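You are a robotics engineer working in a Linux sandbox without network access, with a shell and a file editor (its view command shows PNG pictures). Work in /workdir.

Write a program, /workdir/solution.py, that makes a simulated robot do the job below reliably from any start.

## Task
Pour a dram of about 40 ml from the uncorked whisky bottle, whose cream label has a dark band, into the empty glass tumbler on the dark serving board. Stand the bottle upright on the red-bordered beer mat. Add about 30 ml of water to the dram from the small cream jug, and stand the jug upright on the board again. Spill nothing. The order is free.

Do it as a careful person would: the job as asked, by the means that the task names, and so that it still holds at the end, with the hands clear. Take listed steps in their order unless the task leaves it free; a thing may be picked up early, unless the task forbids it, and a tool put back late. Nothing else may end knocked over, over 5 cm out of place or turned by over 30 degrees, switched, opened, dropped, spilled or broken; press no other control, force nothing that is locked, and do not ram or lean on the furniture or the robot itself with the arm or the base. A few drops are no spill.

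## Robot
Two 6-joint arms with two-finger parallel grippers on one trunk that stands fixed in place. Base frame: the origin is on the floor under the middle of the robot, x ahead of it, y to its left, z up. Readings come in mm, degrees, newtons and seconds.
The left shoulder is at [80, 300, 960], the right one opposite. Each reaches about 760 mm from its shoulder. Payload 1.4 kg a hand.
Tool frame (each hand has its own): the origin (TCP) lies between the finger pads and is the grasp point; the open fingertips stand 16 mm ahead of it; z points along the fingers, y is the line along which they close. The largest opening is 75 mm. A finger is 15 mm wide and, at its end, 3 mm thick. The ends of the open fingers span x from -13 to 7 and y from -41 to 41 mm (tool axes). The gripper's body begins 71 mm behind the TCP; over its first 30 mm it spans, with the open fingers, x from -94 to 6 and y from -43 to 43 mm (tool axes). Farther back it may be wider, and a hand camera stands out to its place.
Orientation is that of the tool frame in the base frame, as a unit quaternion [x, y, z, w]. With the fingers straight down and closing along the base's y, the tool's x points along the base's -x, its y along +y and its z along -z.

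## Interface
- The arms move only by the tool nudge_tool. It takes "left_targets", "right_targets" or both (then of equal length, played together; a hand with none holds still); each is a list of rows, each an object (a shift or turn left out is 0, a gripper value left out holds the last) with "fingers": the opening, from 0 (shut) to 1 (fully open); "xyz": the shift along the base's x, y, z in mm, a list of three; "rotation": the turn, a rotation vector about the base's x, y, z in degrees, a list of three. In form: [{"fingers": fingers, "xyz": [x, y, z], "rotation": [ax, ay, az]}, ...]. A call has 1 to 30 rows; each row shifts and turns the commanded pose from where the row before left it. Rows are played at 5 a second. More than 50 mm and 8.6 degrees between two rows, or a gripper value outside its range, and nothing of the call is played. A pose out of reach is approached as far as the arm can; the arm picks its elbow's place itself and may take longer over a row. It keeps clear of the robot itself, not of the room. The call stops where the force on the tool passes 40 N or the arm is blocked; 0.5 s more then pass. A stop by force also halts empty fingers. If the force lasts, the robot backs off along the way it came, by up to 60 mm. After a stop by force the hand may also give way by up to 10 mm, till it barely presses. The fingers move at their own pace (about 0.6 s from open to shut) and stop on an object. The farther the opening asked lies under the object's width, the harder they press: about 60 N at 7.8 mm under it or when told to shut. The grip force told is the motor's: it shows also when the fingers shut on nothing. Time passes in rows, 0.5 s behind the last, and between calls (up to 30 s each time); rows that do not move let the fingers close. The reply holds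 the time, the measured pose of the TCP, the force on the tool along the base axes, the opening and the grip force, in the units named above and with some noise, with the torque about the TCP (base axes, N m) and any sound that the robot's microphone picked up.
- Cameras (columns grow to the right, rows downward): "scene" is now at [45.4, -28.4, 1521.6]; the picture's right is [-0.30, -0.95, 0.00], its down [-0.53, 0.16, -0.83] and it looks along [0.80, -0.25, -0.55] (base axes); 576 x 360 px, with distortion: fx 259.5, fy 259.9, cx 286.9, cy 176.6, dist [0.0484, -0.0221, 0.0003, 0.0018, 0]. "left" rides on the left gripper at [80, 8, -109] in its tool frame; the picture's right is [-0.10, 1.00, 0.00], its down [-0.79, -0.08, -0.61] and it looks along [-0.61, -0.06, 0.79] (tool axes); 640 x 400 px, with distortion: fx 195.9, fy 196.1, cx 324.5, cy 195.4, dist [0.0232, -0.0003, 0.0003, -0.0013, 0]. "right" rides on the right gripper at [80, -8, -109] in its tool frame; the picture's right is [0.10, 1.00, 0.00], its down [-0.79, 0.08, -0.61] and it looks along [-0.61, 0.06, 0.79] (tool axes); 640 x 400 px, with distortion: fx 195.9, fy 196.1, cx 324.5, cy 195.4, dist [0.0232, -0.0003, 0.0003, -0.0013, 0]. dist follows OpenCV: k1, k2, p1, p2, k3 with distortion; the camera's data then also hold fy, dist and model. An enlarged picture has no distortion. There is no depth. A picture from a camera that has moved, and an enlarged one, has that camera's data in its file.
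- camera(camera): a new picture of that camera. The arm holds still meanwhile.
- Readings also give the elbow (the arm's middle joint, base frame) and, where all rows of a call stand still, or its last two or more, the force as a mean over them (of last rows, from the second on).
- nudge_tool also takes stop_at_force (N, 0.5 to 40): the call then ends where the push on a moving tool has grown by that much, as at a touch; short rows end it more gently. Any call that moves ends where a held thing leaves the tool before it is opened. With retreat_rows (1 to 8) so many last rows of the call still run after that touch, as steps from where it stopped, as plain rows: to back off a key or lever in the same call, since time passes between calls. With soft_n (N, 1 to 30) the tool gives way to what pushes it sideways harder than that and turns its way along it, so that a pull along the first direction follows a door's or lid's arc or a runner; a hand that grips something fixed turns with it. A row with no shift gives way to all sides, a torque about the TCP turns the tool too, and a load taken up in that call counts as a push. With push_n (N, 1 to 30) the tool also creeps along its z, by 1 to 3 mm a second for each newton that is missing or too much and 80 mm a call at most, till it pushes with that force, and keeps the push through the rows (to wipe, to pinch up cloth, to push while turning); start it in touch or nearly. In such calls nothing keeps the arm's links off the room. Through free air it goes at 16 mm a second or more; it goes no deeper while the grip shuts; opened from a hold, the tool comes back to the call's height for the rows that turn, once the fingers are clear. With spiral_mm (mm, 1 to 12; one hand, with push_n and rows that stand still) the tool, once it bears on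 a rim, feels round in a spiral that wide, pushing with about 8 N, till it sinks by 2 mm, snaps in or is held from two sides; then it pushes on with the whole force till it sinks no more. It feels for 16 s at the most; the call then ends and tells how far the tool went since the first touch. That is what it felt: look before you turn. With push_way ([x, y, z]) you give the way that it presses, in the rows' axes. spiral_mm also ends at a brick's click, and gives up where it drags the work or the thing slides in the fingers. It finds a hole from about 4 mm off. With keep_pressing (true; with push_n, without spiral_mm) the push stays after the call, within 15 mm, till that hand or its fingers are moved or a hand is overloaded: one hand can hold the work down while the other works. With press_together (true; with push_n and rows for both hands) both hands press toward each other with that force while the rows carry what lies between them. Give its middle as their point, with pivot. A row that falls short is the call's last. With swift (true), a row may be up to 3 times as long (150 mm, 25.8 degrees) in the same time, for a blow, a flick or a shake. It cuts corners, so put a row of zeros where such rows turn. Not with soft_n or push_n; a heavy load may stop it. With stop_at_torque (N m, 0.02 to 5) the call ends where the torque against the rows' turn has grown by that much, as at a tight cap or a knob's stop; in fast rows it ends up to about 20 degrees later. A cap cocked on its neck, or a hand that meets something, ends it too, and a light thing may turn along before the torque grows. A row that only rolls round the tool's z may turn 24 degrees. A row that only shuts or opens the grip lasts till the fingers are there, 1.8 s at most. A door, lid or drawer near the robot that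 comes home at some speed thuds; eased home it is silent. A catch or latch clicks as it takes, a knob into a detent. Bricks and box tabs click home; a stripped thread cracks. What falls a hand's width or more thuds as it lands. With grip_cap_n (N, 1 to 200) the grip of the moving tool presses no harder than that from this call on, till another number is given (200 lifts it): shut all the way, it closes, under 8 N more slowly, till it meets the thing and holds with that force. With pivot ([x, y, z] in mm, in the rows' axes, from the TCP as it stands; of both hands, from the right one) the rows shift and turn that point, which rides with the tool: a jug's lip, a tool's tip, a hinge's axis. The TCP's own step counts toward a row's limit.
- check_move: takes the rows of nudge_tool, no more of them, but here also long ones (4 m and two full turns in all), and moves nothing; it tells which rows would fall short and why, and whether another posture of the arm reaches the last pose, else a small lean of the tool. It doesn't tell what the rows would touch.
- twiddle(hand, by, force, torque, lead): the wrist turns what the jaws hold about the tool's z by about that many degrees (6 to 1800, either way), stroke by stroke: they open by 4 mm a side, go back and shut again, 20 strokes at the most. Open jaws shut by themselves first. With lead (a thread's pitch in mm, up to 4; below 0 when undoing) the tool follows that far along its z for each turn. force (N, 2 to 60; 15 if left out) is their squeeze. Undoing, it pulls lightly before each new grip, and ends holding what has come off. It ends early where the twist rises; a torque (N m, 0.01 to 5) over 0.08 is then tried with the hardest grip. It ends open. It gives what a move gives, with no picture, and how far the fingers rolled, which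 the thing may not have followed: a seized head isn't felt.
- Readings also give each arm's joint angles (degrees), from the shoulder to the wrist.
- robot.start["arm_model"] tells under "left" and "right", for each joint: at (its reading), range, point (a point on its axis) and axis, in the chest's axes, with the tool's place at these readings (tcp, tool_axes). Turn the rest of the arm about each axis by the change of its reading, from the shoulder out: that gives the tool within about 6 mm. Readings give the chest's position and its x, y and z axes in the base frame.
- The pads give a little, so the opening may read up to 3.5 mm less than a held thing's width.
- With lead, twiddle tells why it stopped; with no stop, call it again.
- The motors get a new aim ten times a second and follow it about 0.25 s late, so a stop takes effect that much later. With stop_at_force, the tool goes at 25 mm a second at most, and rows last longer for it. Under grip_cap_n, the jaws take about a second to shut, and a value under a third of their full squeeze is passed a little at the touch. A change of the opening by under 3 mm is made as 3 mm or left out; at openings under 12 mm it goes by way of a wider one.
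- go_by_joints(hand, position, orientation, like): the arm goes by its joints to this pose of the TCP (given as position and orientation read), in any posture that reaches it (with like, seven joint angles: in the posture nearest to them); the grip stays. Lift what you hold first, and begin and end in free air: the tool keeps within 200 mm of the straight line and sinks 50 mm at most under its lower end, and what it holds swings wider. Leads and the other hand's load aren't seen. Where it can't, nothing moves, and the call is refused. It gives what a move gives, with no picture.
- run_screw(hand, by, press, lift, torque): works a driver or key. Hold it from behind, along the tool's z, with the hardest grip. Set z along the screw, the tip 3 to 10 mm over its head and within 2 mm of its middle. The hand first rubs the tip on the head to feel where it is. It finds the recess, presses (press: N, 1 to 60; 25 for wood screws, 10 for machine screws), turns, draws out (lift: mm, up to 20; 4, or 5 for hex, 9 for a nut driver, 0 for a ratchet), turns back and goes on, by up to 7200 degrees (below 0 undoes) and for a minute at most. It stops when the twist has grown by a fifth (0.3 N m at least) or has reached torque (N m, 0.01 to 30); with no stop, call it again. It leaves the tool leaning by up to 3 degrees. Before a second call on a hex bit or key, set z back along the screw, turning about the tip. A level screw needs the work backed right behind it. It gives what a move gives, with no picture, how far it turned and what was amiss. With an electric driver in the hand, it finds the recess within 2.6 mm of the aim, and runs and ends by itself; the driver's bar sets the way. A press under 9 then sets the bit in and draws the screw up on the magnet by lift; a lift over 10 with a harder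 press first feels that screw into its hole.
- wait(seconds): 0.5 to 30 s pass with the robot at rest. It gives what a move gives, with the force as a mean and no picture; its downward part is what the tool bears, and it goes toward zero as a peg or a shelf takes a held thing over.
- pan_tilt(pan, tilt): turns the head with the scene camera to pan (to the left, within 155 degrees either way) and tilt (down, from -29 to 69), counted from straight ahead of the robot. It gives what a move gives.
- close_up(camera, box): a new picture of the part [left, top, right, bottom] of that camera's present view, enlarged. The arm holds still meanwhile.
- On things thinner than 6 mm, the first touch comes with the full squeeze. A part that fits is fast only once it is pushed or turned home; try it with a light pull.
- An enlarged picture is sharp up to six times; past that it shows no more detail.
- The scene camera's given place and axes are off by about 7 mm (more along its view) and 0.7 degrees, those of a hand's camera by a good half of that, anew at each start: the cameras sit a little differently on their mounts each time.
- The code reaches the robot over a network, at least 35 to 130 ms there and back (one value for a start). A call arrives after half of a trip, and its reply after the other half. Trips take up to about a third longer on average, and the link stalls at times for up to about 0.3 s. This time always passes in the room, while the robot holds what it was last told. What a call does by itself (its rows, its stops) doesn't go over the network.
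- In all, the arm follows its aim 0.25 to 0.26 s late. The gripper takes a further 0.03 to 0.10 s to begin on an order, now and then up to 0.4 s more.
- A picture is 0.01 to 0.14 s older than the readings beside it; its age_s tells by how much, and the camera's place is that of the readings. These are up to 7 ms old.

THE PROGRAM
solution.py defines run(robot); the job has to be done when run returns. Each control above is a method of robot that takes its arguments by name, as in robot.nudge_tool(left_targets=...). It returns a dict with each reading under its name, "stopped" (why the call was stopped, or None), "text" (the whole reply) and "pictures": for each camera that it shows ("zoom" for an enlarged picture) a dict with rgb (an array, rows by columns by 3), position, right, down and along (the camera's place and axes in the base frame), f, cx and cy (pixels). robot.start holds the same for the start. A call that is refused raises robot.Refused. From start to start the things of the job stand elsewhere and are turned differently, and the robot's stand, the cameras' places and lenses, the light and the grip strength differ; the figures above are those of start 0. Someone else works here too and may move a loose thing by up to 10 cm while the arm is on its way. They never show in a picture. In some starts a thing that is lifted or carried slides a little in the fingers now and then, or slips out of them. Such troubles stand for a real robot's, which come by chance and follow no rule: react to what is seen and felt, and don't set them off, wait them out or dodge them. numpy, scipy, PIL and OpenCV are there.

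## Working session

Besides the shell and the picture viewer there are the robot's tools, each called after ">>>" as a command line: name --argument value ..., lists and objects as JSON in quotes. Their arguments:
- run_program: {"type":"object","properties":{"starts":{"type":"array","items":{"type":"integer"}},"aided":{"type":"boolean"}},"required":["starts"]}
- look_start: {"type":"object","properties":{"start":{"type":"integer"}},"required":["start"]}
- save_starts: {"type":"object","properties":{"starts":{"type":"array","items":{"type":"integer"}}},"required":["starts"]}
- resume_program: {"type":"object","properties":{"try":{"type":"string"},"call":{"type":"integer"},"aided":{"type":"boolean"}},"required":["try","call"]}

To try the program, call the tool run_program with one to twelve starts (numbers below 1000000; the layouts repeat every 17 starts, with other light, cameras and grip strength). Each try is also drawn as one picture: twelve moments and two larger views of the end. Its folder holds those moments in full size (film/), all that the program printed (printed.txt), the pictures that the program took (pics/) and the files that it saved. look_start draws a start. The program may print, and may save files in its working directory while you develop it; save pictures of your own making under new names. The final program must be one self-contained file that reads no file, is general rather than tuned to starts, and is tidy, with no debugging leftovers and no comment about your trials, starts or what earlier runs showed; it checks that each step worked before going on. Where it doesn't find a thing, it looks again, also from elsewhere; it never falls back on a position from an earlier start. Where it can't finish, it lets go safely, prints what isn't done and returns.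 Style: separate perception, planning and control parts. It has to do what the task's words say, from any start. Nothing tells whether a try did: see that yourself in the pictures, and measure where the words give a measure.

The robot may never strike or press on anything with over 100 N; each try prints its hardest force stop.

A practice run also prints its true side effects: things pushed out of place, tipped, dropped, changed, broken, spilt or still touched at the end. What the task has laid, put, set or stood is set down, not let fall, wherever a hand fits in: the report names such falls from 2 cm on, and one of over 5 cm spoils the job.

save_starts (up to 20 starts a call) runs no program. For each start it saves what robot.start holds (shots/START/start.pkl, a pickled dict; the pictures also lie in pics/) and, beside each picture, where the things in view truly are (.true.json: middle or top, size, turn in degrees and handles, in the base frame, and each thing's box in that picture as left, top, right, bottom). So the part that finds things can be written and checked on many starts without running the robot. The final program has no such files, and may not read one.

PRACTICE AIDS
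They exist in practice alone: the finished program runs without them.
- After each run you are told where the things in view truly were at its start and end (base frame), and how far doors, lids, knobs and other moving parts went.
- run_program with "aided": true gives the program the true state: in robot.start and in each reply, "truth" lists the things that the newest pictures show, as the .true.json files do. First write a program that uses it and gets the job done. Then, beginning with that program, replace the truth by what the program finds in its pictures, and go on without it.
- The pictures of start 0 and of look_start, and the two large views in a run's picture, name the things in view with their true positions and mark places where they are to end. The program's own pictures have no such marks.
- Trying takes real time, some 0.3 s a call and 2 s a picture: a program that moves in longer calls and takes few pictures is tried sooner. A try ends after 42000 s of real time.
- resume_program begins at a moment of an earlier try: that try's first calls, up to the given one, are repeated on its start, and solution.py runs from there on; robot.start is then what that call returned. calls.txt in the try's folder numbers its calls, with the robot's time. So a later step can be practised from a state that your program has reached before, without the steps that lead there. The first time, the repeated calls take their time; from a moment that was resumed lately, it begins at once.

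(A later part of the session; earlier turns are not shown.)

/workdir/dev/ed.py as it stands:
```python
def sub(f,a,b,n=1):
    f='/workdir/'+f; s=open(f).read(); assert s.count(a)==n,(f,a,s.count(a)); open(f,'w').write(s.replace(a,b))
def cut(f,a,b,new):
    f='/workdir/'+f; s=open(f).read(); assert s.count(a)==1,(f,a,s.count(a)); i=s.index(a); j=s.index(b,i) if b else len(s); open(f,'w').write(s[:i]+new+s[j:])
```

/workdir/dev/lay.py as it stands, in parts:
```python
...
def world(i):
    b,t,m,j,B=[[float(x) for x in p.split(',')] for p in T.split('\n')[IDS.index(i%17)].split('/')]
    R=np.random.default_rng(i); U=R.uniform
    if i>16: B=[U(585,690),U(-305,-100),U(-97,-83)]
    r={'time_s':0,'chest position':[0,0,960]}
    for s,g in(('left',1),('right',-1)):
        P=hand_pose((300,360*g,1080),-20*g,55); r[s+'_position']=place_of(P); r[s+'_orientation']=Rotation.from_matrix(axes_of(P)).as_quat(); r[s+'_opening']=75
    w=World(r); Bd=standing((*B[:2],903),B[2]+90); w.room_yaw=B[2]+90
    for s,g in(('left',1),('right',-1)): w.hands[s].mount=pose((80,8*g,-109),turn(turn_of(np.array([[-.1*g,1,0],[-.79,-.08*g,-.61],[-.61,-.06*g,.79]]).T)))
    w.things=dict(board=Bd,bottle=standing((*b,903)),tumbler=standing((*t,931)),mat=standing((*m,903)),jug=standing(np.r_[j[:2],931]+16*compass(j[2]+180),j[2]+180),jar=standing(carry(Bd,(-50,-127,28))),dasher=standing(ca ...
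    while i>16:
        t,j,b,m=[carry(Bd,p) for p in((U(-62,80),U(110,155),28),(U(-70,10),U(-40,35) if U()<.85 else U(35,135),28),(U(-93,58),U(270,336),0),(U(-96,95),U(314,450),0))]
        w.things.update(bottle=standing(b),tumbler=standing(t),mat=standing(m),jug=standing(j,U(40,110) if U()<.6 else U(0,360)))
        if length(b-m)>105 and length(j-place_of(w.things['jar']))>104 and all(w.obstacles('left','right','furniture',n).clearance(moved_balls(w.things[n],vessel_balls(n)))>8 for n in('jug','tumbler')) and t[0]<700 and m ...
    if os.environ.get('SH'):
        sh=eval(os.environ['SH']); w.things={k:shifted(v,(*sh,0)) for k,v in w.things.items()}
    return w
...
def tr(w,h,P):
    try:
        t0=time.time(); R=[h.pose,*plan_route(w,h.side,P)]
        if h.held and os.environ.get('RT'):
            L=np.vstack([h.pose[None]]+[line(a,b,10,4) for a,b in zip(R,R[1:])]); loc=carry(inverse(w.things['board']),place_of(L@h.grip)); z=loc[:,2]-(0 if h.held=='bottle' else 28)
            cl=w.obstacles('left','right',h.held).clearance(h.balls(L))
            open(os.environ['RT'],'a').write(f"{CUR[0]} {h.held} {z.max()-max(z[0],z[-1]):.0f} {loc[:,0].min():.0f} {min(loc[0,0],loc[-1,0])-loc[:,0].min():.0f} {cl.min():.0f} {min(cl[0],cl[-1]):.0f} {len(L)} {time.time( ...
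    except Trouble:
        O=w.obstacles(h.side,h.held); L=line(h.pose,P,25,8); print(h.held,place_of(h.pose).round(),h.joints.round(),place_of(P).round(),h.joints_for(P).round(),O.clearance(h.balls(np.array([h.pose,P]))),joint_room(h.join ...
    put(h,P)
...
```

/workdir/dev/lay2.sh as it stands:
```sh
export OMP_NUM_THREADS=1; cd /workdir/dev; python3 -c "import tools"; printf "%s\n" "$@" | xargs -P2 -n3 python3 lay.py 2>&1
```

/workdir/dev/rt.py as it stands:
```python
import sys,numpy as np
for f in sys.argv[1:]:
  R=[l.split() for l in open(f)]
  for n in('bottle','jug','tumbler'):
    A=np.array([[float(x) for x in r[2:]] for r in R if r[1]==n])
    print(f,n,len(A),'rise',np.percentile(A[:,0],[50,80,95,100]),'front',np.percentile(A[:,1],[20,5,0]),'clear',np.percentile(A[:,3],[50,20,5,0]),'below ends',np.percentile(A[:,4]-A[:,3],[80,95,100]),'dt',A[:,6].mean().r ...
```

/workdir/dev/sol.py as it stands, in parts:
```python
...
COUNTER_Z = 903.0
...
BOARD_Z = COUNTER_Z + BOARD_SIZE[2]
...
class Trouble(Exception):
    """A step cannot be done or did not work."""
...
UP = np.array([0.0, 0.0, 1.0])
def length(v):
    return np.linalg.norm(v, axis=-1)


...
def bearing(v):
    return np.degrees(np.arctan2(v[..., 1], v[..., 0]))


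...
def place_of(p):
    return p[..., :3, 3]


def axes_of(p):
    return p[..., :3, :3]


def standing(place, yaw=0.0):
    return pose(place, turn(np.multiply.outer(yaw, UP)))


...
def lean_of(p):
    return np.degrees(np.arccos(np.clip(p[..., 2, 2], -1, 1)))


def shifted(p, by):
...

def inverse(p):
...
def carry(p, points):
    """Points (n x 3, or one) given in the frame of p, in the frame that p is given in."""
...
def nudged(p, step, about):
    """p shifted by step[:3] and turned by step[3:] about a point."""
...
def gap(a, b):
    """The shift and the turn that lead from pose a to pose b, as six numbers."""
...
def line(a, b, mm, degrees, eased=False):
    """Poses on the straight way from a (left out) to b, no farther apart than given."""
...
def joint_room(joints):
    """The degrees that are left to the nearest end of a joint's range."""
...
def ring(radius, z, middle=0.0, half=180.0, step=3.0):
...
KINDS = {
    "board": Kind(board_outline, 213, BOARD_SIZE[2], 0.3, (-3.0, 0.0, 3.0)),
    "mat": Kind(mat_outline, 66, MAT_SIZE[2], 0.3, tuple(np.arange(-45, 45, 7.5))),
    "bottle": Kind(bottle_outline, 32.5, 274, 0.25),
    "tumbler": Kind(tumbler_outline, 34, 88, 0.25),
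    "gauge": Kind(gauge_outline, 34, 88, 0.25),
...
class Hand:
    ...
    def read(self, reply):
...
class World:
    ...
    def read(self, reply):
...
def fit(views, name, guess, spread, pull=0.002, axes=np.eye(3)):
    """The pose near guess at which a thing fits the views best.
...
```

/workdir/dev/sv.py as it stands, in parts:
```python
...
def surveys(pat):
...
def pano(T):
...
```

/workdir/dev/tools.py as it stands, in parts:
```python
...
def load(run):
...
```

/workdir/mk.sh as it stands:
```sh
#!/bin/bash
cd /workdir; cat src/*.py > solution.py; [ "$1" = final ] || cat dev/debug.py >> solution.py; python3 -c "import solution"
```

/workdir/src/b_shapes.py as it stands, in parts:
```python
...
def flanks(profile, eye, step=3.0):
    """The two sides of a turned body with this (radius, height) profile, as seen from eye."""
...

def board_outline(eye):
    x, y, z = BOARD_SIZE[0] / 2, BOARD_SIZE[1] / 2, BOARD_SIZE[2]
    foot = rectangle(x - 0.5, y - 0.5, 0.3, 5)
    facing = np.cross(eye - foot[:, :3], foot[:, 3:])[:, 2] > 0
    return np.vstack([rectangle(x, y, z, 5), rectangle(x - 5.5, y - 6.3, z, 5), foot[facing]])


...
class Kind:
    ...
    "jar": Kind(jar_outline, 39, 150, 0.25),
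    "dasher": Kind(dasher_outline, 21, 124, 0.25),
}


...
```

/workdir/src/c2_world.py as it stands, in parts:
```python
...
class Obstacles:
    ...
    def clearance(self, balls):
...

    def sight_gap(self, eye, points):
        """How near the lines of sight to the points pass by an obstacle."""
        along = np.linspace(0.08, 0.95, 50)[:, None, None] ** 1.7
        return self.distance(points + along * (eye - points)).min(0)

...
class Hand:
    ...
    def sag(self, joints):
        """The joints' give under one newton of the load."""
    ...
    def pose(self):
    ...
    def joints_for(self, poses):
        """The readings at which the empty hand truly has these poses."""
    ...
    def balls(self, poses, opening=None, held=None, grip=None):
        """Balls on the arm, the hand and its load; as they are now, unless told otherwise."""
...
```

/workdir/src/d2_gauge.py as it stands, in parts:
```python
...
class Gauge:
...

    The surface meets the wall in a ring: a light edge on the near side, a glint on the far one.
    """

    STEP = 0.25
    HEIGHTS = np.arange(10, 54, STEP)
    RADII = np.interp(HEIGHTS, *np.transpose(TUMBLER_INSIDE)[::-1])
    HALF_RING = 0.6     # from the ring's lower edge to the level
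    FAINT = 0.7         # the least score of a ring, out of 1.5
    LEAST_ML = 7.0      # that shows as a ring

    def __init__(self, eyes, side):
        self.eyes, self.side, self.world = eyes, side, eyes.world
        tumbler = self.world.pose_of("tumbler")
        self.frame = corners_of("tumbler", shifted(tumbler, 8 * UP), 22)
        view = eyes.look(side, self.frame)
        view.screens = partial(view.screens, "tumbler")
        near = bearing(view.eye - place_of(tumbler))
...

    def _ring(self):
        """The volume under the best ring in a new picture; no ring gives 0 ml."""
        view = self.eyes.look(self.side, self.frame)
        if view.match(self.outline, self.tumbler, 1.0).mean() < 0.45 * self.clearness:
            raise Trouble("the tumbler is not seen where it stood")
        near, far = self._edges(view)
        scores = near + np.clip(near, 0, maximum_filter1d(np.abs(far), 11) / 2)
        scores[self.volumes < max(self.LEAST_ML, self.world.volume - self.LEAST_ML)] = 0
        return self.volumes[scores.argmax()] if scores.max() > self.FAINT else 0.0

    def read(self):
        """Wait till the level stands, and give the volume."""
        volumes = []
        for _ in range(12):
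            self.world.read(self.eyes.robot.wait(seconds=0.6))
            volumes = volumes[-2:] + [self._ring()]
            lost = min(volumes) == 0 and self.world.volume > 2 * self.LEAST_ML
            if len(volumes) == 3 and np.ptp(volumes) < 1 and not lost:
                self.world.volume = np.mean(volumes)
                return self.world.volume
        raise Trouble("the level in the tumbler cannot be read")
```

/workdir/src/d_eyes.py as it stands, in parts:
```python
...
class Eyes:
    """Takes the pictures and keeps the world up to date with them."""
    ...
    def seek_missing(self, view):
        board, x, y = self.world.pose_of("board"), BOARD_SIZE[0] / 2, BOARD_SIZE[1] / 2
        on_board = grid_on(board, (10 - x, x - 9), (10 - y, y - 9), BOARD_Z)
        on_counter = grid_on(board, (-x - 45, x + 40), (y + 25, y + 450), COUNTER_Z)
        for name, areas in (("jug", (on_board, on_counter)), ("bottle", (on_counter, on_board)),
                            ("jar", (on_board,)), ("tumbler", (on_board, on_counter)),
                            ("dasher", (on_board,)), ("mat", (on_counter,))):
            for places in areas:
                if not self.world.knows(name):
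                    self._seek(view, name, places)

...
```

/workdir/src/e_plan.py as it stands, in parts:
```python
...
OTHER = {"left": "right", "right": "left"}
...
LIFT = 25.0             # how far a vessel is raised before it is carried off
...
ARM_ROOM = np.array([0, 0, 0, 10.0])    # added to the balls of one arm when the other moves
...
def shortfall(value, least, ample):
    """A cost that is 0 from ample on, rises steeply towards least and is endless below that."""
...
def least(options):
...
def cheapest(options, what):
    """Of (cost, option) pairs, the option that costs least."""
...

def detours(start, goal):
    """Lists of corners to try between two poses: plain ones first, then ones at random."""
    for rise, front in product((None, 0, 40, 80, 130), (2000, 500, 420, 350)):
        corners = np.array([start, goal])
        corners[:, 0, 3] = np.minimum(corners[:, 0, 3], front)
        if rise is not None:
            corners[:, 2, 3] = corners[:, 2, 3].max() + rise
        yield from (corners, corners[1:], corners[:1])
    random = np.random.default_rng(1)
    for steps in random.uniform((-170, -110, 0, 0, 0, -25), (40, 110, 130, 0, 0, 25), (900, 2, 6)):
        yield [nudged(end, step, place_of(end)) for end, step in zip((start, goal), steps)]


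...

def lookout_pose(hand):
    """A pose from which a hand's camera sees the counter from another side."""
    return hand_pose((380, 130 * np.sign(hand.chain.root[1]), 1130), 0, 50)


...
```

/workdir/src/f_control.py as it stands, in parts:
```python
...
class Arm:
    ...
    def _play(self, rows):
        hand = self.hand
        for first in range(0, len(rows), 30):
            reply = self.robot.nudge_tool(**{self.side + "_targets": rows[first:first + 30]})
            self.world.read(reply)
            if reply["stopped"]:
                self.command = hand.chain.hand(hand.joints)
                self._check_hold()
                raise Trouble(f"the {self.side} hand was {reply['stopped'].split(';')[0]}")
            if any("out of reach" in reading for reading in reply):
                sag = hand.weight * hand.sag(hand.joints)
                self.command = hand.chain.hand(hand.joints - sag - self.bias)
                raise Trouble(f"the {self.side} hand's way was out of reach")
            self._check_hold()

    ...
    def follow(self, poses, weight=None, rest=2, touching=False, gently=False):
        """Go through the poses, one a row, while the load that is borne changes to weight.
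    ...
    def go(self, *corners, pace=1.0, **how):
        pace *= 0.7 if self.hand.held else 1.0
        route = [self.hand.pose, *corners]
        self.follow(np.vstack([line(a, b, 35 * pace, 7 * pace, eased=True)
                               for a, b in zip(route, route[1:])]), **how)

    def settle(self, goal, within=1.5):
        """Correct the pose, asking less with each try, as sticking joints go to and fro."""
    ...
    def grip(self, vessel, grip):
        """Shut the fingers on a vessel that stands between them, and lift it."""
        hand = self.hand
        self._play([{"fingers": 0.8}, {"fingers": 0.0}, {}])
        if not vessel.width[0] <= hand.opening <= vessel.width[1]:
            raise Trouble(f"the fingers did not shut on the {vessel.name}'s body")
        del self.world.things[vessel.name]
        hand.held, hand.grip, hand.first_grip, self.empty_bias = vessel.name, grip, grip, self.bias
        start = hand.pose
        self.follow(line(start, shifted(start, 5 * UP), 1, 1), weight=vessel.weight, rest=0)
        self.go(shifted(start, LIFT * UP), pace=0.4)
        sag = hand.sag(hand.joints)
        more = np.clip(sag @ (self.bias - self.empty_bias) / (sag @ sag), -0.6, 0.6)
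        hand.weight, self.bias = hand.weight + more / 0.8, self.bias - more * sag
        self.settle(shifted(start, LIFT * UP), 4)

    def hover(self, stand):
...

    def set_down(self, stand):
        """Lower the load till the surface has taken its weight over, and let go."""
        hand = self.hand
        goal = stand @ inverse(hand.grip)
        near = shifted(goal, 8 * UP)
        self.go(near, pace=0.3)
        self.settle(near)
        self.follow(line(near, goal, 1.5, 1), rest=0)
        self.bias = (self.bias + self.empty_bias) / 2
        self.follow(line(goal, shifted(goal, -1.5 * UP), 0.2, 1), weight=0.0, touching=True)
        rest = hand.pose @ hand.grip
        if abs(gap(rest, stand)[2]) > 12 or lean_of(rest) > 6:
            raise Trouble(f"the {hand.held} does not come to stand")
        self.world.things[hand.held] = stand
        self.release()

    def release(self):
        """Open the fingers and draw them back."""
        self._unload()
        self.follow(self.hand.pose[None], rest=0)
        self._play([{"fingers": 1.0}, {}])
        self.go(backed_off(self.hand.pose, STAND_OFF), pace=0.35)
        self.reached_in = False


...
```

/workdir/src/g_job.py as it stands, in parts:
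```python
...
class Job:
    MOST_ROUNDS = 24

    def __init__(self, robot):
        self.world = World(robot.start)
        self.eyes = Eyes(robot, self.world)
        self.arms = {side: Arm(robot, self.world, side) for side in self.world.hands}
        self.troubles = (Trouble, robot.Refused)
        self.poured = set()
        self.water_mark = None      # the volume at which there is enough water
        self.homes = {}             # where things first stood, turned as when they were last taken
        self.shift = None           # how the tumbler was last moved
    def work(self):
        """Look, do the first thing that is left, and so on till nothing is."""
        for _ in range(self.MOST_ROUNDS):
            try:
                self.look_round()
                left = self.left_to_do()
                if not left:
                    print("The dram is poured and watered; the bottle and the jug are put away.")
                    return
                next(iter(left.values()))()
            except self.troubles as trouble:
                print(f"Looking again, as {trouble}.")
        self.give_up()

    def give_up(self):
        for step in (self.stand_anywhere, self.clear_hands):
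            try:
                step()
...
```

```bash
cd /workdir/dev && grep FAIL /tmp/l0 | cut -c1-200; python3 - <<'E'
from ed import *
sub('src/c2_world.py','''    def sight_gap(self''','''    def fall(self, points):
        """How far it is from the points down to the furniture or the floor."""
        local, ground = carry(inverse(self.frame), points), -COUNTER_Z
        for low, high in self.boxes:
            over = np.all((local > low) & (local < (*high[:2], np.inf)), -1)
            ground = np.where(over, np.maximum(ground, high[2]), ground)
        return local[..., 2] - ground

    def sight_gap(self''')
cut('src/e_plan.py','def detours(','def lookout_pose','''def plain_detours(start, goal):
    """Lists of corners between two poses, for ways that pass higher up or nearer the robot."""
    for rise, front in product((None, 0, 12, 40, 80, 130), (2000, 500, 420, 350)):
        corners = np.array([start, goal])
        corners[:, 0, 3] = np.minimum(corners[:, 0, 3], front)
        if rise is not None:
            corners[:, 2, 3] = corners[:, 2, 3].max() + rise
        yield from (corners, corners[1:], corners[:1])


def random_detours(start, goal):
    random = np.random.default_rng(1)
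    steps = random.uniform((-170, -110, 0, 0, 0, -25), (40, 110, 130, 0, 0, 25), (1200, 2, 6))
    steps[::2] *= 0.3
    for pair in steps:
        yield [nudged(end, step, place_of(end)) for end, step in zip((start, goal), pair)]


def fall_cost(obstacles, hand, poses):
    """A load is best carried low, and not out over an edge."""
    if not hand.held:
        return 0.0
    foot = carry(poses @ hand.grip, ring(KINDS[hand.held].radius + 10, 0, step=20)[:, :3])
    falls = np.clip(obstacles.fall(foot), 0, 300).mean(1)
    return max(falls.mean() - falls[[0, -1]].mean(), 0) / 30


def plan_route(world, side, goal):
    """Corner poses of a free way to the goal."""
    hand, other = world.hands[side], world.hands[OTHER[side]]
    start, obstacles = hand.pose, world.obstacles("left", "right", hand.held)
    obstacles.balls.append(other.balls(other.pose) + ARM_ROOM)
    ends = np.array([start, goal])
    room_at_ends = obstacles.clearance(hand.balls(ends))
    least_joint_room = min(5, joint_room(hand.joints_for(ends)).min() - 1)
    options, plain = [(np.inf, None)], list(plain_detours(start, goal))
    for tried, corners in enumerate(chain(plain, random_detours(start, goal))):
        if tried >= len(plain) and least(options) < 0.4 + tried / 1000:
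            break
        route = [start, *corners, goal]
        poses = np.vstack([start[None]] + [line(a, b, 20, 8) for a, b in zip(route, route[1:])])
        if joint_room(hand.joints_for(poses)).min() >= least_joint_room:
            from_ends = length(place_of(poses)[:, None] - place_of(ends))
            wanted = np.minimum((room_at_ends + 0.3 * from_ends).min(1), 35)
            spare = (obstacles.clearance(hand.balls(poses)) - wanted) / np.maximum(wanted, 10)
            cost = shortfall(spare.min(), -0.65, 0) + fall_cost(obstacles, hand, poses)
            options.append((cost + len(poses) / 100, route[1:]))
    return cheapest(options, f"move the {side} hand")


''')
sub('src/e_plan.py','enumerate(chain(plain, random_detours(start, goal)))','enumerate([*plain, *random_detours(start, goal)])')
cut('src/e_plan.py','def random_detours','def fall_cost','''def random_detours(start, goal):
    """Pairs of corners near two poses; every other pair lies close to them."""
    random, ends = np.random.default_rng(1), np.array([start, goal])
    steps = random.uniform((-170, -110, 0, -25), (40, 110, 130, 25), (1200, 2, 4))
    steps[::2] *= 0.3
    return standing(place_of(ends) + steps[..., :3], steps[..., 3]) @ pose(axes=axes_of(ends))


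''')
sub('src/f_control.py','pace *= 0.7 if','pace *= 0.55 if')
cut('src/f_control.py','''        start = hand.pose
        self.follow(line(start, shifted(start, 5''','''        sag = hand.sag(hand.joints)
        more''','''        lifted = self._lift(vessel.weight)
''')
sub('src/f_control.py','''        self.settle(shifted(start, LIFT * UP), 4)
''','''        self.settle(lifted, 4)

    def _lift(self, weight):
        """Take up the load's weight and raise it; gives the pose that was aimed at."""
        start = self.hand.pose
        self.follow(line(start, shifted(start, 5 * UP), 1, 1), weight=weight, rest=0)
        self.go(shifted(start, LIFT * UP), pace=0.5)
        return shifted(start, LIFT * UP)
''')
sub('src/f_control.py','''        hand = self.hand
        goal = stand @ inverse(hand.grip)
        near = shifted(goal, 8 * UP)
        self.go(near, pace=0.3)''','''        hand, weight = self.hand, self.hand.weight
        goal = stand @ inverse(hand.grip)
        near = shifted(goal, 15 * UP)
        self.go(near, pace=0.35)''')
sub('src/f_control.py','''> 12 or lean_of(rest) > 6:
''','''> 20 or lean_of(rest) > 6:
            self._lift(weight)
''')
E
rm -f /tmp/rt1; RT=/tmp/rt1 bash lay2.sh $(seq 0 28) > /tmp/l1; grep -c FAIL /tmp/l1; python3 rt.py /tmp/rt1; awk '$3>15 || $4<-105' /tmp/rt1
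```

```text
17 FAIL b0.2 W0.0 there is no free way to bring the jug to the tumbler [78, 70, 1384, 1153]
1
/tmp/rt1 bottle 58 rise [0. 0. 0. 0.] front [ -80.6  -99.3 -123. ] clear [25. 25. 21. 20.] below ends [0. 4. 5.] dt 0.3 0.3 left 12.0
/tmp/rt1 jug 84 rise [ 0.   0.  36.5 65. ] front [ -92. -118. -144.] clear [13.  10.6 10.   6. ] below ends [1. 2. 2.] dt 0.5 2.9 left 0.0
/tmp/rt1 tumbler 20 rise [ 0. 12. 12. 12.] front [ -68.   -96.9 -114. ] clear [24.   24.   20.85 18.  ] below ends [0.   2.05 3.  ] dt 0.2 0.2 left 12.0
6 bottle 0 -123 201 24 24 45 0.3 0
1 jug 0 -115 57 12 13 20 0.2 0
1 jug 0 -115 57 12 13 20 0.2 0
7 bottle 0 -118 103 25 25 31 0.2 0
7 jug 65 -106 45 10 10 37 2.0 0
7 jug 0 -118 60 10 10 31 1.4 0
8 jug 28 -135 43 10 10 30 2.9 0
8 jug 3 -144 52 10 10 32 2.6 0
16 bottle 0 -118 112 25 25 31 0.2 0
18 jug 39 -107 0 13 13 32 1.4 0
18 jug 28 -143 37 13 13 33 2.0 0
16 jug 25 -108 50 6 6 35 1.9 0
16 jug 38 -109 51 13 13 36 2.1 0
24 tumbler 0 -114 46 18 20 23 0.2 0
26 jug 39 -118 32 13 13 34 1.8 0
26 jug 28 -121 35 13 13 34 1.9 0
27 jug 11 -110 43 13 13 21 0.3 0
27 jug 6 -110 42 13 13 20 0.3 0
23 jug 12 -114 0 13 13 28 2.1 0
23 jug 38 -114 0 12 13 28 1.6 0
```

```bash
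cd /workdir/dev && python3 - <<'E'
from ed import *
cut('src/e_plan.py','''    falls = np.clip(obstacles.fall(foot)''','def plan_route','''    return (np.minimum(obstacles.fall(foot), 150) ** 2).mean(1).sum() / 20000


''')
sub('src/e_plan.py','''    options, plain =''','''    good_enough = 0.4 + fall_cost(obstacles, hand, line(start, goal, 20, 8))
    options, plain =''')
sub('src/e_plan.py','least(options) < 0.4 + tried / 1000','least(options) < good_enough + tried / 1000')
s=open('lay.py').read()
s=s.replace("""            open(os.environ['RT']""","""            if os.environ.get('V') and h.held=='jug':
                D=line(h.pose,P,10,4); O=w.obstacles('left','right',h.held); print(np.array([place_of(r) for r in R]).round().tolist(),'\\n direct',O.clearance(h.balls(D)).round(),'\\n chosen',cl.round(),'\\n z',z.round(),'\\n x',loc[:,0].round())
            open(os.environ['RT']""")
open('lay.py','w').write(s)
E
V=1 RT=/tmp/x bash lay2.sh 1 7 8 | cut -c1-190
```

```text
[[553.0, -240.0, 1028.0], [559.0, -239.0, 1028.0], [559.0, -239.0, 1028.0]] 
 direct [24. 24. 24. 24. 24. 24. 24. 24. 24. 24. 24. 24.] 
 chosen [24. 24. 24. 24. 24. 24. 24. 24. 24. 24. 24. 24. 24. 24.] 
 z [25. 25. 25. 25. 25. 25. 25. 25. 25. 25. 25. 25. 25. 25.] 
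 x [-64. -64. -63. -63. -62. -62. -61. -61. -60. -59. -59. -58. -58. -58.]
[[558.0, -240.0, 1023.0], [500.0, -240.0, 1023.0], [593.0, -193.0, 1098.0]] 
 direct [27. 24. 20. 17. 14. 12. 11. 12. 11. 11. 13.] 
 chosen [24. 24. 24. 24. 24. 24. 24. 30. 34. 39. 37. 31. 26. 21. 18. 16. 15. 13. 12. 13.] 
 z [ 25.  25.  25.  25.  25.  25.  25.  31.  37.  43.  49.  55.  61.  67.  74.  80.  87.  94. 101. 108.] 
 x [ -58.  -68.  -77.  -87.  -96. -106. -115. -109. -102.  -96.  -89.  -83.  -76.  -69.  -62.  -55.  -48.  -40.  -33.  -25.]
[[593.0, -193.0, 1098.0], [500.0, -240.0, 1023.0], [558.0, -240.0, 1023.0]] 
 direct [11. 11. 12. 11. 12. 14. 17. 20. 24. 27. 24.] 
 chosen [13. 12. 13. 15. 16. 18. 21. 26. 31. 37. 39. 34. 30. 24. 24. 24. 24. 24. 24. 24.] 
 z [108. 101.  94.  87.  80.  74.  67.  61.  55.  49.  43.  37.  31.  25.  25.  25.  25.  25.  25.  25.] 
 x [ -25.  -33.  -40.  -48.  -55.  -62.  -69.  -76.  -83.  -89.  -96. -102. -109. -115. -106.  -96.  -87.  -77.  -68.  -58.]
1 | b0.2 W0.0 | jr h40 p50 d43 c0.0 MOVE [  6  -1 -47] | jr h14 p20 d22 c0.0 pour90/-26+0 g21 c0.58 w132,326 W0.1 | 20s
[[537.0, -291.0, 1025.0], [504.0, -312.0, 1051.0], [537.0, -132.0, 1130.0], [568.0, -106.0, 1091.0]] 
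 direct [ 27.  30.  28.  22.  17.  13.   5.  -4. -13. -22. -22. -23. -24. -20. -20. -17. -13. -10.  -1.  10.] 
 chosen [24. 29. 32. 31. 28. 25. 35. 42. 49. 56. 61. 51. 43. 35. 27. 21. 18. 16. 17. 17. 19. 23. 25. 28. 32. 37. 31. 24. 19. 14. 11. 10.] 
 z [ 25.  30.  35.  40.  46.  51.  55.  59.  63.  67.  71.  75.  79.  83.  88.  92.  97. 101. 105. 110. 115. 119. 124. 129. 133. 138. 132. 125. 119. 113. 106. 100.] 
 x [-61. -67. -73. -80. -86. -92. -91. -90. -89. -88. -87. -86. -85. -85. -84. -83. -83. -82. -82. -81. -81. -81. -81. -81. -81. -81. -76. -71. -66. -61. -56. -51.]
[[568.0, -106.0, 1091.0], [500.0, -106.0, 1091.0], [500.0, -281.0, 1025.0], [539.0, -281.0, 1025.0]] 
 direct [ -1. -10. -14. -17. -21. -24. -24. -24. -26. -21. -13.  -4.   6.  16.  26.  33.  30.  28.  24.] 
 chosen [10. 13. 16. 21. 27. 34. 41. 48. 41. 34. 28. 23. 20. 18. 18. 18. 19. 22. 26. 32. 39. 39. 36. 33. 30. 28. 24. 24. 24. 24. 24.] 
 z [100. 100. 100. 100. 100. 100. 100. 100.  95.  91.  87.  82.  78.  74.  70.  66.  62.  58.  54.  50.  47.  43.  39.  36.  32.  28.  25.  25.  25.  25.  25.] 
 x [ -51.  -60.  -70.  -80.  -89.  -99. -109. -118. -117. -116. -115. -114. -113. -112. -111. -110. -109. -107. -106. -105. -104. -103. -102. -100.  -99.  -98.  -97.  -87.  -77.  -68.  -58.]
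7 | b0.2 W0.0 | jr h-59 p30 d-36 c0.4 pour288/18+0 g16 c0.80 w162,378 W0.3 | 27s
[[552.0, -189.0, 1023.0], [502.0, -219.0, 1027.0], [476.0, -41.0, 1105.0], [522.0, -16.0, 1090.0]] 
 direct [ 28.  30.  33.  29.  19.   9.  -1. -11. -19. -22. -23. -24. -21. -21. -17. -14. -10.  -1.  10.] 
 chosen [24. 25. 25. 26. 26. 27. 28. 31. 35. 38. 41. 44. 48. 48. 41. 35. 29. 24. 20. 18. 18. 17. 18. 22. 27. 32. 38. 32. 26. 20. 16. 12. 10.] 
 z [ 25.  26.  26.  27.  27.  28.  28.  32.  36.  40.  44.  48.  52.  56.  61.  65.  69.  73.  78.  82.  87.  91.  96. 100. 105. 110. 114. 112. 110. 107. 105. 102. 100.] 
 x [ -53.  -62.  -70.  -79.  -87.  -96. -104. -106. -107. -109. -111. -112. -114. -116. -117. -119. -121. -123. -124. -126. -128. -130. -132. -134. -136. -137. -139. -131. -123. -115. -107. 
[[522.0, -16.0, 1090.0], [472.0, -46.0, 1094.0], [506.0, -214.0, 1038.0], [552.0, -189.0, 1023.0]] 
 direct [ -1. -10. -14. -17. -21. -21. -24. -23. -22. -19. -11.  -1.   9.  19.  29.  33.  30.  28.  24.] 
 chosen [10. 12. 14. 19. 24. 30. 37. 32. 26. 21. 19. 19. 19. 20. 22. 26. 32. 38. 44. 50. 51. 48. 46. 44. 42. 38. 36. 34. 32. 29. 27. 24.] 
 z [100. 100. 101. 101. 102. 103. 103.  99.  96.  92.  88.  85.  81.  78.  74.  71.  67.  64.  61.  58.  55.  52.  49.  46.  43.  40.  37.  35.  32.  30.  27.  25.] 
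 x [ -92. -100. -109. -118. -126. -135. -144. -141. -139. -136. -134. -131. -129. -127. -124. -122. -120. -117. -115. -113. -111. -109. -107. -104. -102. -100.  -92.  -85.  -77.  -69.  -61. 
8 | b0.2 W0.0 | jr h-22 p20 d-29 c0.1 pour312/18+0 g22 c0.42 w102,326 W0.4 | 13s
```

```bash
cd /workdir/dev && python3 - <<'E'
from ed import *
cut('src/c2_world.py','    def fall(self','    def sight_gap','''    def ground(self, points):
        """The height of the furniture or the floor under the points."""
        local, heights = carry(inverse(self.frame), points), 0.0
        for low, high in self.boxes:
            over = np.all((local > low) & (local < (*high[:2], np.inf)), -1)
            heights = np.maximum(heights, over * carry(self.frame, high)[2])
        return heights

''')
cut('src/e_plan.py','''    return (np.minimum(obstacles.fall(foot)''','def plan_route','''    ground = np.clip(obstacles.ground(foot), COUNTER_Z - 50, BOARD_Z)
    return (((foot[..., 2] - ground).mean(1) / 350) ** 2 + ground.std(1) / 70).sum()


''')
E
V=1 RT=/tmp/x bash lay2.sh 1 7 8 | grep -v -E "direct|\|" | cut -c1-190; rm -f /tmp/rt1; RT=/tmp/rt1 bash lay2.sh $(seq 0 28) > /tmp/l1; grep -c FAIL /tmp/l1; python3 rt.py /tmp/rt1; awk '$4<-100' /tmp/rt1
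```

```text
[[553.0, -240.0, 1028.0], [559.0, -239.0, 1028.0], [559.0, -239.0, 1028.0]] 
 chosen [24. 24. 24. 24. 24. 24. 24. 24. 24. 24. 24. 24. 24. 24.] 
 z [25. 25. 25. 25. 25. 25. 25. 25. 25. 25. 25. 25. 25. 25.] 
 x [-64. -64. -63. -63. -62. -62. -61. -61. -60. -59. -59. -58. -58. -58.]
[[558.0, -240.0, 1023.0], [558.0, -240.0, 1098.0], [593.0, -193.0, 1098.0]] 
 chosen [24. 29. 29. 29. 29. 29. 29. 31. 34. 32. 29. 27. 24. 22. 20. 18. 17. 15. 14. 13.] 
 z [ 25.  34.  44.  53.  62.  72.  81.  91. 100. 100. 100. 100. 101. 101. 102. 103. 104. 105. 106. 108.] 
 x [-58. -58. -58. -58. -58. -58. -58. -58. -58. -56. -53. -51. -48. -45. -42. -39. -36. -32. -29. -25.]
[[593.0, -193.0, 1098.0], [558.0, -240.0, 1098.0], [558.0, -240.0, 1023.0]] 
 chosen [13. 14. 15. 17. 18. 20. 22. 24. 27. 29. 32. 34. 31. 29. 29. 29. 29. 29. 29. 24.] 
 z [108. 106. 105. 104. 103. 102. 101. 101. 100. 100. 100. 100.  91.  81.  72.  62.  53.  44.  34.  25.] 
 x [-25. -29. -32. -36. -39. -42. -45. -48. -51. -53. -56. -58. -58. -58. -58. -58. -58. -58. -58. -58.]
[[537.0, -291.0, 1025.0], [504.0, -312.0, 1051.0], [537.0, -132.0, 1130.0], [568.0, -106.0, 1091.0]] 
 chosen [24. 29. 32. 31. 28. 25. 35. 42. 49. 56. 61. 51. 43. 35. 27. 21. 18. 16. 17. 17. 19. 23. 25. 28. 32. 37. 31. 24. 19. 14. 11. 10.] 
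 z [ 25.  30.  35.  40.  46.  51.  55.  59.  63.  67.  71.  75.  79.  83.  88.  92.  97. 101. 105. 110. 115. 119. 124. 129. 133. 138. 132. 125. 119. 113. 106. 100.] 
 x [-61. -67. -73. -80. -86. -92. -91. -90. -89. -88. -87. -86. -85. -85. -84. -83. -83. -82. -82. -81. -81. -81. -81. -81. -81. -81. -76. -71. -66. -61. -56. -51.]
[[568.0, -106.0, 1091.0], [517.0, -43.0, 1121.0], [576.0, -281.0, 1105.0], [539.0, -281.0, 1025.0]] 
 chosen [10. 19. 29. 38. 47. 57. 66. 75. 85. 94. 84. 74. 65. 56. 46. 38. 30. 24. 21. 20. 19. 19. 19. 19. 20. 20. 21. 23. 24. 28. 33. 36. 38. 41. 44. 47. 50. 49. 50. 51. 51. 42. 33. 24.] 
 z [100. 103. 106. 109. 113. 116. 119. 122. 126. 129. 128. 126. 125. 124. 123. 121. 120. 119. 118. 117. 116. 115. 114. 113. 112. 111. 110. 109. 109. 108. 107. 106. 106. 105. 105.  96.  87.  
  60.  52.  43.  34.  25.] 
 x [ -51.  -58.  -66.  -73.  -80.  -88.  -95. -102. -110. -117. -113. -109. -105. -101.  -97.  -93.  -89.  -85.  -81.  -77.  -73.  -70.  -66.  -62.  -58.  -54.  -50.  -47.  -43.  -39.  -35. 
  -24.  -21.  -25.  -29.  -33.  -37.  -41.  -46.  -50.  -54.  -58.]
[[552.0, -189.0, 1023.0], [552.0, -189.0, 1130.0], [522.0, -16.0, 1130.0], [522.0, -16.0, 1090.0]] 
 chosen [24. 34. 44. 49. 49. 49. 49. 49. 49. 49. 49. 49. 60. 69. 63. 57. 52. 49. 46. 44. 41. 40. 37. 37. 37. 37. 37. 37. 37. 41. 33. 26. 20. 14. 10.] 
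 z [ 25.  35.  44.  54.  64.  74.  83.  93. 103. 113. 122. 132. 132. 132. 132. 132. 132. 132. 133. 133. 134. 134. 135. 135. 136. 136. 137. 138. 139. 140. 132. 124. 116. 108. 100.] 
 x [-53. -53. -53. -53. -53. -53. -53. -53. -53. -53. -53. -53. -55. -57. -59. -61. -63. -65. -67. -69. -71. -73. -76. -78. -80. -82. -85. -87. -89. -92. -92. -92. -92. -92. -92.]
[[522.0, -16.0, 1090.0], [522.0, -16.0, 1130.0], [552.0, -189.0, 1130.0], [552.0, -189.0, 1023.0]] 
 chosen [10. 14. 20. 26. 33. 41. 37. 37. 37. 37. 37. 37. 37. 40. 41. 44. 46. 49. 52. 57. 63. 69. 60. 49. 49. 49. 49. 49. 49. 49. 49. 49. 44. 34. 24.] 
 z [100. 108. 116. 124. 132. 140. 139. 138. 137. 136. 136. 135. 135. 134. 134. 133. 133. 132. 132. 132. 132. 132. 132. 132. 122. 113. 103.  93.  83.  74.  64.  54.  44.  35.  25.] 
 x [-92. -92. -92. -92. -92. -92. -89. -87. -85. -82. -80. -78. -76. -73. -71. -69. -67. -65. -63. -61. -59. -57. -55. -53. -53. -53. -53. -53. -53. -53. -53. -53. -53. -53. -53.]
1
/tmp/rt1 bottle 58 rise [0. 0. 0. 6.] front [-64.6  -81.45 -96.  ] clear [25. 25. 21. 20.] below ends [0. 4. 5.] dt 0.2 0.3 left 33.0
/tmp/rt1 jug 84 rise [ 0.  12.  38.7 45. ] front [ -66.  -106.1 -117. ] clear [13.  10.6 10.   6. ] below ends [0. 1. 2.] dt 0.5 2.7 left 100.0
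/tmp/rt1 tumbler 20 rise [12.   12.   12.35 19.  ] front [-68.  -68.2 -72. ] clear [24.  23.8 20.8 17. ] below ends [0. 3. 3.] dt 0.3 1.1 left 0.0
7 jug 29 -117 59 10 10 44 2.2 54
18 jug 12 -107 0 13 13 32 2.3 0
18 jug 45 -111 4 13 13 31 2.3 0
16 jug 14 -101 43 6 6 32 1.9 0
23 jug 12 -114 0 13 13 28 2.2 0
23 jug 12 -114 0 13 13 28 2.2 0
```

```bash
cd /workdir/dev && awk '$2=="bottle" && $10>5' /tmp/rt1; python3 - <<'E'
import json,glob,numpy as np
for s in range(17):
    T={}
    for f in glob.glob(f'/workdir/shots/{s}/**/*.true.json',recursive=True):
        d=json.load(open(f)); d=d if isinstance(d,list) else d.get('things',d)
        for t in d:
            c=t.get('centre') or t.get('middle')
            if c and c[2]<1100 and c[2]>900: T[t['name']]=(np.array(c),t.get('size'))
    if 'cork stopper' in T and 'beer mat' in T: print(s,T['cork stopper'][1],(T['cork stopper'][0]-T['beer mat'][0])[:2],(T['cork stopper'][0]-T['whisky bottle'][0])[:2],end=' | ')
E
cat t17.py; cd ..; python3 - <<'E'
import cv2
im=cv2.imread('/workdir/runs/029_start1030/pics/007_zoom.png')[150:230,260:350]
im2=cv2.imread('/workdir/runs/029_start1030/pics/041_zoom.png')[20:100,335:425][::-1,::-1]
import numpy as np
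cv2.imwrite('/workdir/m1.png',cv2.resize(((np.hstack([im,im2])/255.)**.7*255).astype('uint8'),None,fx=4,fy=4,interpolation=cv2.INTER_CUBIC))
E
```

```text
5 bottle 0 -96 0 27 27 24 0.2 10
1 bottle 0 -79 0 25 25 25 0.3 7
1 bottle 0 46 0 27 27 24 0.3 6
9 bottle 0 70 0 27 27 24 0.2 7
10 bottle 6 46 36 24 24 28 0.3 33
15 bottle 0 2 0 27 27 24 0.2 8
18 bottle 0 -36 0 27 27 24 0.2 6
19 bottle 0 69 0 27 27 24 0.3 11
20 bottle 0 22 0 27 27 25 0.3 11
24 bottle 0 -12 0 27 27 24 0.2 10
25 bottle 0 33 0 27 27 24 0.2 7
23 bottle 0 29 0 27 27 24 0.3 12
26 bottle 0 -84 0 27 27 25 0.2 10
2 [32.0, 32.0, 32.0] [ 8. 92.] [-115.  186.] | 9 [32.0, 32.0, 32.0] [-125.   98.] [ 15. 242.] | from sv import *
n=0; last=None; t0=time.time()
for run,T in surveys(sys.argv[1]):
    th=T[0]['things']
    v,w=pano(T); e=Eyes.__new__(Eyes); e.world=w; e.last_seen={}; e.missed=None; e.scene_camera=v.camera; e.panorama=lambda c:v
    prior=dict(w.things); e.survey(); n+=1
    for k in set(th)|set(w.things):
        if any(h.held==k for h in w.hands.values()): continue
        if k not in th or k not in w.things: print(run,T[0]['n'],k,'old' if k in th else 'new'); continue
        g=gap(th[k],w.things[k]); dy=g[5] if k in('jug','board') else (g[5]+45)%90-45 if k=='mat' else 0
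        if length(g[:3])>3 or abs(dy)>5: print(run,T[0]['n'],k,g[:2],round(dy),'vs prior',gap(prior[k],w.things[k])[[0,1,5]] if k in prior else '')
print(n,time.time()-t0)
```

View /workdir/m1.png

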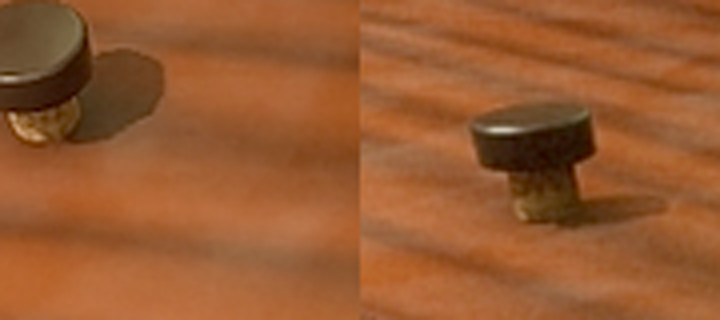

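```bash
cd /workdir/dev && python3 - <<'E'
from ed import *
sub('src/b_shapes.py','''def board_outline(eye):''','''def cork_outline(eye):
    near = bearing(eye)
    return np.vstack([flanks(((16, 20), (16, 31)), eye, 1.5), ring(15.3, 32, near + 180, 90, 2),
                      ring(16, 19.5, near, 85, 2), ring(9.5, 0.5, near, 80, 2)])


def board_outline(eye):''')
sub('src/b_shapes.py','''21, 124, 0.25),
''','''21, 124, 0.25),
    "cork": Kind(cork_outline, 16, 32, 0.45),
''')
sub('src/d_eyes.py','''("mat", (on_counter,))):''','''("mat", (on_counter,)),
                            ("cork", (on_counter,))):''')
E
cat sv.py | head -24; cat > t22.py <<'E'
from sv import *
for g in sys.argv[1:]:
  R={}
  for run,T in surveys(g):
    if len(R.get(run,[]))>=2: continue
    v,w=pano(T); w.things.clear(); w.things.update(T[0]['things']); e=Eyes.__new__(Eyes); e.world=w; e.last_seen={}; e.missed=None
    t=time.time(); e.seek_missing(v); t=time.time()-t
    c=w.things.get('cork')
    R.setdefault(run,[]).append('none' if c is None else f"{place_of(inverse(w.things['board'])@c)[:2].round()} {fit([v],'cork',c,(1,1,0,0,0,0)).score:.2f} m{length(gap(c,w.things['mat'])[:2]):.0f}")
  print(*[f"{k[-3:]} {' '.join(v)} |" for k,v in R.items()],t)
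E
export OMP_NUM_THREADS=1; python3 -c "import tools"; python3 t22.py '028_*' & python3 t22.py '026_*'; wait
```

```text
from tools import *
from v import load2,getworld,view
def surveys(pat):
    for run in sorted(glob.glob('/workdir/runs/'+pat)):
        try: L=load2(os.path.basename(run))
        except Exception as e: continue
        S=[l for l in L if l['tag'].endswith('survey') and l['file']]
        for k in range(0,len(S)-3,4):
            yield os.path.basename(run),S[k:k+4]
def pano(T):
    v=stitch([view(l) for l in T]); w=getworld(T[0])
    for h in w.hands.values():
        if len(h.error)<10: h.error=np.r_[h.error,.1]
    v.screens=partial(w.obstacles,'furniture','scene'); return v,w
if __name__=='__main__':
  out=[]
  for pat in sys.argv[1:]:
    last=None
    for run,T in surveys(pat):
        th=T[0]['things']; w=getworld(T[0])
        if 'jug' not in th or any(h.held=='jug' for h in w.hands.values()): continue
        if last is not None and last[0]==run and length(gap(last[1],th['jug']))<4: continue
        last=(run,th['jug'])
        v,w=pano(T); w.things={'board':th['board']}
408 [-50. 517.] 0.69 m133 [-49. 517.] 0.65 m133 | 410 [-50. 517.] 0.60 m91 [-49. 517.] 0.62 m92 | 411 [-49. 517.] 0.68 m130 [-49. 517.] 0.66 m130 | 413 [-49. 517.] 0.69 m142 [-48. 517.] 0.68 m141 | 414 [-49. 518.] 0.64 m224 [-48. 518.] 0.67 m224 | 416 [-49. 517.] 0.68 m138 [-50. 517.] 0.69 m138 | 417 [-49. 518.] 0.69 m160 [-49. 518.] 0.64 m160 | 418 [-51. 517.] 0.68 m196 [-50. 517.] 0.68 m196 | 420 [-50. 517.] 0.63 m225 [-50. 517.] 0.64 m225 | 421 [-49. 517.] 0.65 m226 [-49. 517.] 0.67 m226 | 422 [-49. 516.] 0.67 m135 [-50. 516.] 0.66 m135 | 424 [-49. 517.] 0.63 m109 [-49. 517.] 0.65 m109 | 0.1914980411529541
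510 [-49. 517.] 0.67 m133 [-49. 518.] 0.67 m133 | 511 [-49. 517.] 0.67 m153 [-49. 517.] 0.67 m153 | 514 [-49. 517.] 0.61 m112 [-49. 517.] 0.64 m112 | 516 [-48. 517.] 0.65 m224 [-49. 516.] 0.69 m224 | 517 [-49. 517.] 0.65 m136 [-49. 516.] 0.61 m136 | 519 [-49. 517.] 0.68 m160 [-50. 517.] 0.68 m160 | 521 [-49. 517.] 0.66 m100 [-50. 515.] 0.67 m99 | 522 [-49. 517.] 0.70 m225 [-50. 517.] 0.68 m225 | 523 [-49. 517.] 0.67 m227 [-49. 517.] 0.67 m226 | 524 [-49. 516.] 0.69 m134 [-49. 516.] 0.67 m135 | 525 [-49. 517.] 0.67 m119 [-49. 517.] 0.66 m119 | 526 [-49. 516.] 0.61 m109 [-49. 517.] 0.61 m109 | 0.19793319702148438
```

```bash
cd /workdir/dev && python3 - <<'E'
from ed import *
sub('src/d2_gauge.py','''    FAINT = 0.7         # the least score of a ring, out of 1.5
''','''    FAINT = (0.7, 1.0)  # the least score of a ring (out of 1.5), at first and at last
''')
sub('src/d2_gauge.py','def _ring(self):','def _ring(self, faint):')
sub('src/d2_gauge.py','> self.FAINT else','> faint else')
sub('src/d2_gauge.py','''give the volume."""
        volumes = []
        for _ in range(12):''','''give the volume.

        A mere film of liquid never stops glinting, so a ring has to be ever clearer to count.
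        """
        volumes = []
        for faint in np.linspace(*self.FAINT, 12):''')
sub('src/d2_gauge.py','[self._ring()]','[self._ring(faint)]')
cut('src/f_control.py','    def set_down(','    def release(','''    def _lower(self, stand):
        """Lower the load till the surface has taken its weight over."""
        hand = self.hand
        goal = stand @ inverse(hand.grip)
        near = shifted(goal, 15 * UP)
        self.go(near, pace=0.35)
        self.settle(near)
        self.follow(line(near, goal, 1.5, 1), rest=0)
        self.bias = (self.bias + self.empty_bias) / 2
        self.follow(line(goal, shifted(goal, -1.5 * UP), 0.2, 1), weight=0.0, touching=True)
        rest = hand.pose @ hand.grip
        if not -20 < gap(rest, stand)[2] < 15 or lean_of(rest) > 6:
            raise Trouble(f"the {hand.held} does not come to stand")

    def set_down(self, stand):
        """Stand the load and let go; if it does not come to stand, take it up again."""
        weight, bias = self.hand.weight, self.bias
        try:
            self._lower(stand)
        except Trouble:
            if self.hand.held:
                self.bias = bias
                self._lift(weight)
            raise
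        self.world.things[self.hand.held] = stand
        self.release()

''')
sub('src/g_job.py','''    MOST_ROUNDS = 24
''','''    MOST_ROUNDS = 24
    MOST_SETBACKS = 6       # in a row
''')
sub('src/g_job.py','''        for _ in range(self.MOST_ROUNDS):
            try:''','''        setbacks = 0
        for _ in range(self.MOST_ROUNDS):
            try:''')
sub('src/g_job.py','''                next(iter(left.values()))()
            except self.troubles as trouble:
                print(f"Looking again, as {trouble}.")
''','''                next(iter(left.values()))()
                setbacks = 0
            except self.troubles as trouble:
                print(f"Setback: {trouble}.")
                setbacks += 1
                if setbacks == self.MOST_SETBACKS:
                    break
''')
sub('dev/lay.py',"dasher=standing(carry(Bd,(50,63,28))))","dasher=standing(carry(Bd,(50,63,28))),cork=standing(carry(Bd,(-49,517,0))))")
E
cd ..; ./mk.sh final; python3 dev/names.py | head -1; cd dev; rm -f /tmp/rt1; RT=/tmp/rt1 bash lay2.sh $(seq 0 34) > /tmp/l1; grep FAIL /tmp/l1 | cut -c1-150; python3 rt.py /tmp/rt1; diff <(sort -n /tmp/l0 | sed 's/| [0-9]*s$//') <(sort -n /tmp/l1 | sed 's/| [0-9]*s$//' | head -29) | cut -c1-150 | head -20
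```

```text
unused defs [] long []
Still running in the background as job /tmp/bash_jobs.1000/8ceb90b01fad (pid 12740).
```

```bash
cat /tmp/bash_jobs.1000/8ceb90b01fad/stdout /tmp/bash_jobs.1000/8ceb90b01fad/stderr
```

```text
unused defs [] long []
17 FAIL b0.2 W0.0 there is no free way to bring the jug to the tumbler [80, 72, 1403, 1172]
/tmp/rt1 bottle 70 rise [0. 0. 0. 6.] front [-66.2  -85.65 -96.  ] clear [25. 25. 21. 20.] below ends [0. 4. 5.] dt 0.3 0.3 left 33.0
/tmp/rt1 jug 100 rise [ 0.   12.   39.05 69.  ] front [ -65.2 -107.2 -117. ] clear [13. 10. 10.  6.] below ends [0. 1. 2.] dt 0.6 3.1 left 100.0
/tmp/rt1 tumbler 26 rise [12. 12. 19. 19.] front [-68.   -71.75 -83.  ] clear [24. 23. 18. 15.] below ends [0. 3. 3.] dt 0.4 1.2 left 5.0
18c18
< 17 FAIL b0.2 W0.0 there is no free way to bring the jug to the tumbler [78, 70, 1384, 1153]
---
> 17 FAIL b0.2 W0.0 there is no free way to bring the jug to the tumbler [80, 72, 1403, 1172]
```

```bash
cd /workdir && ./mk.sh
```

```text
(no output)
```

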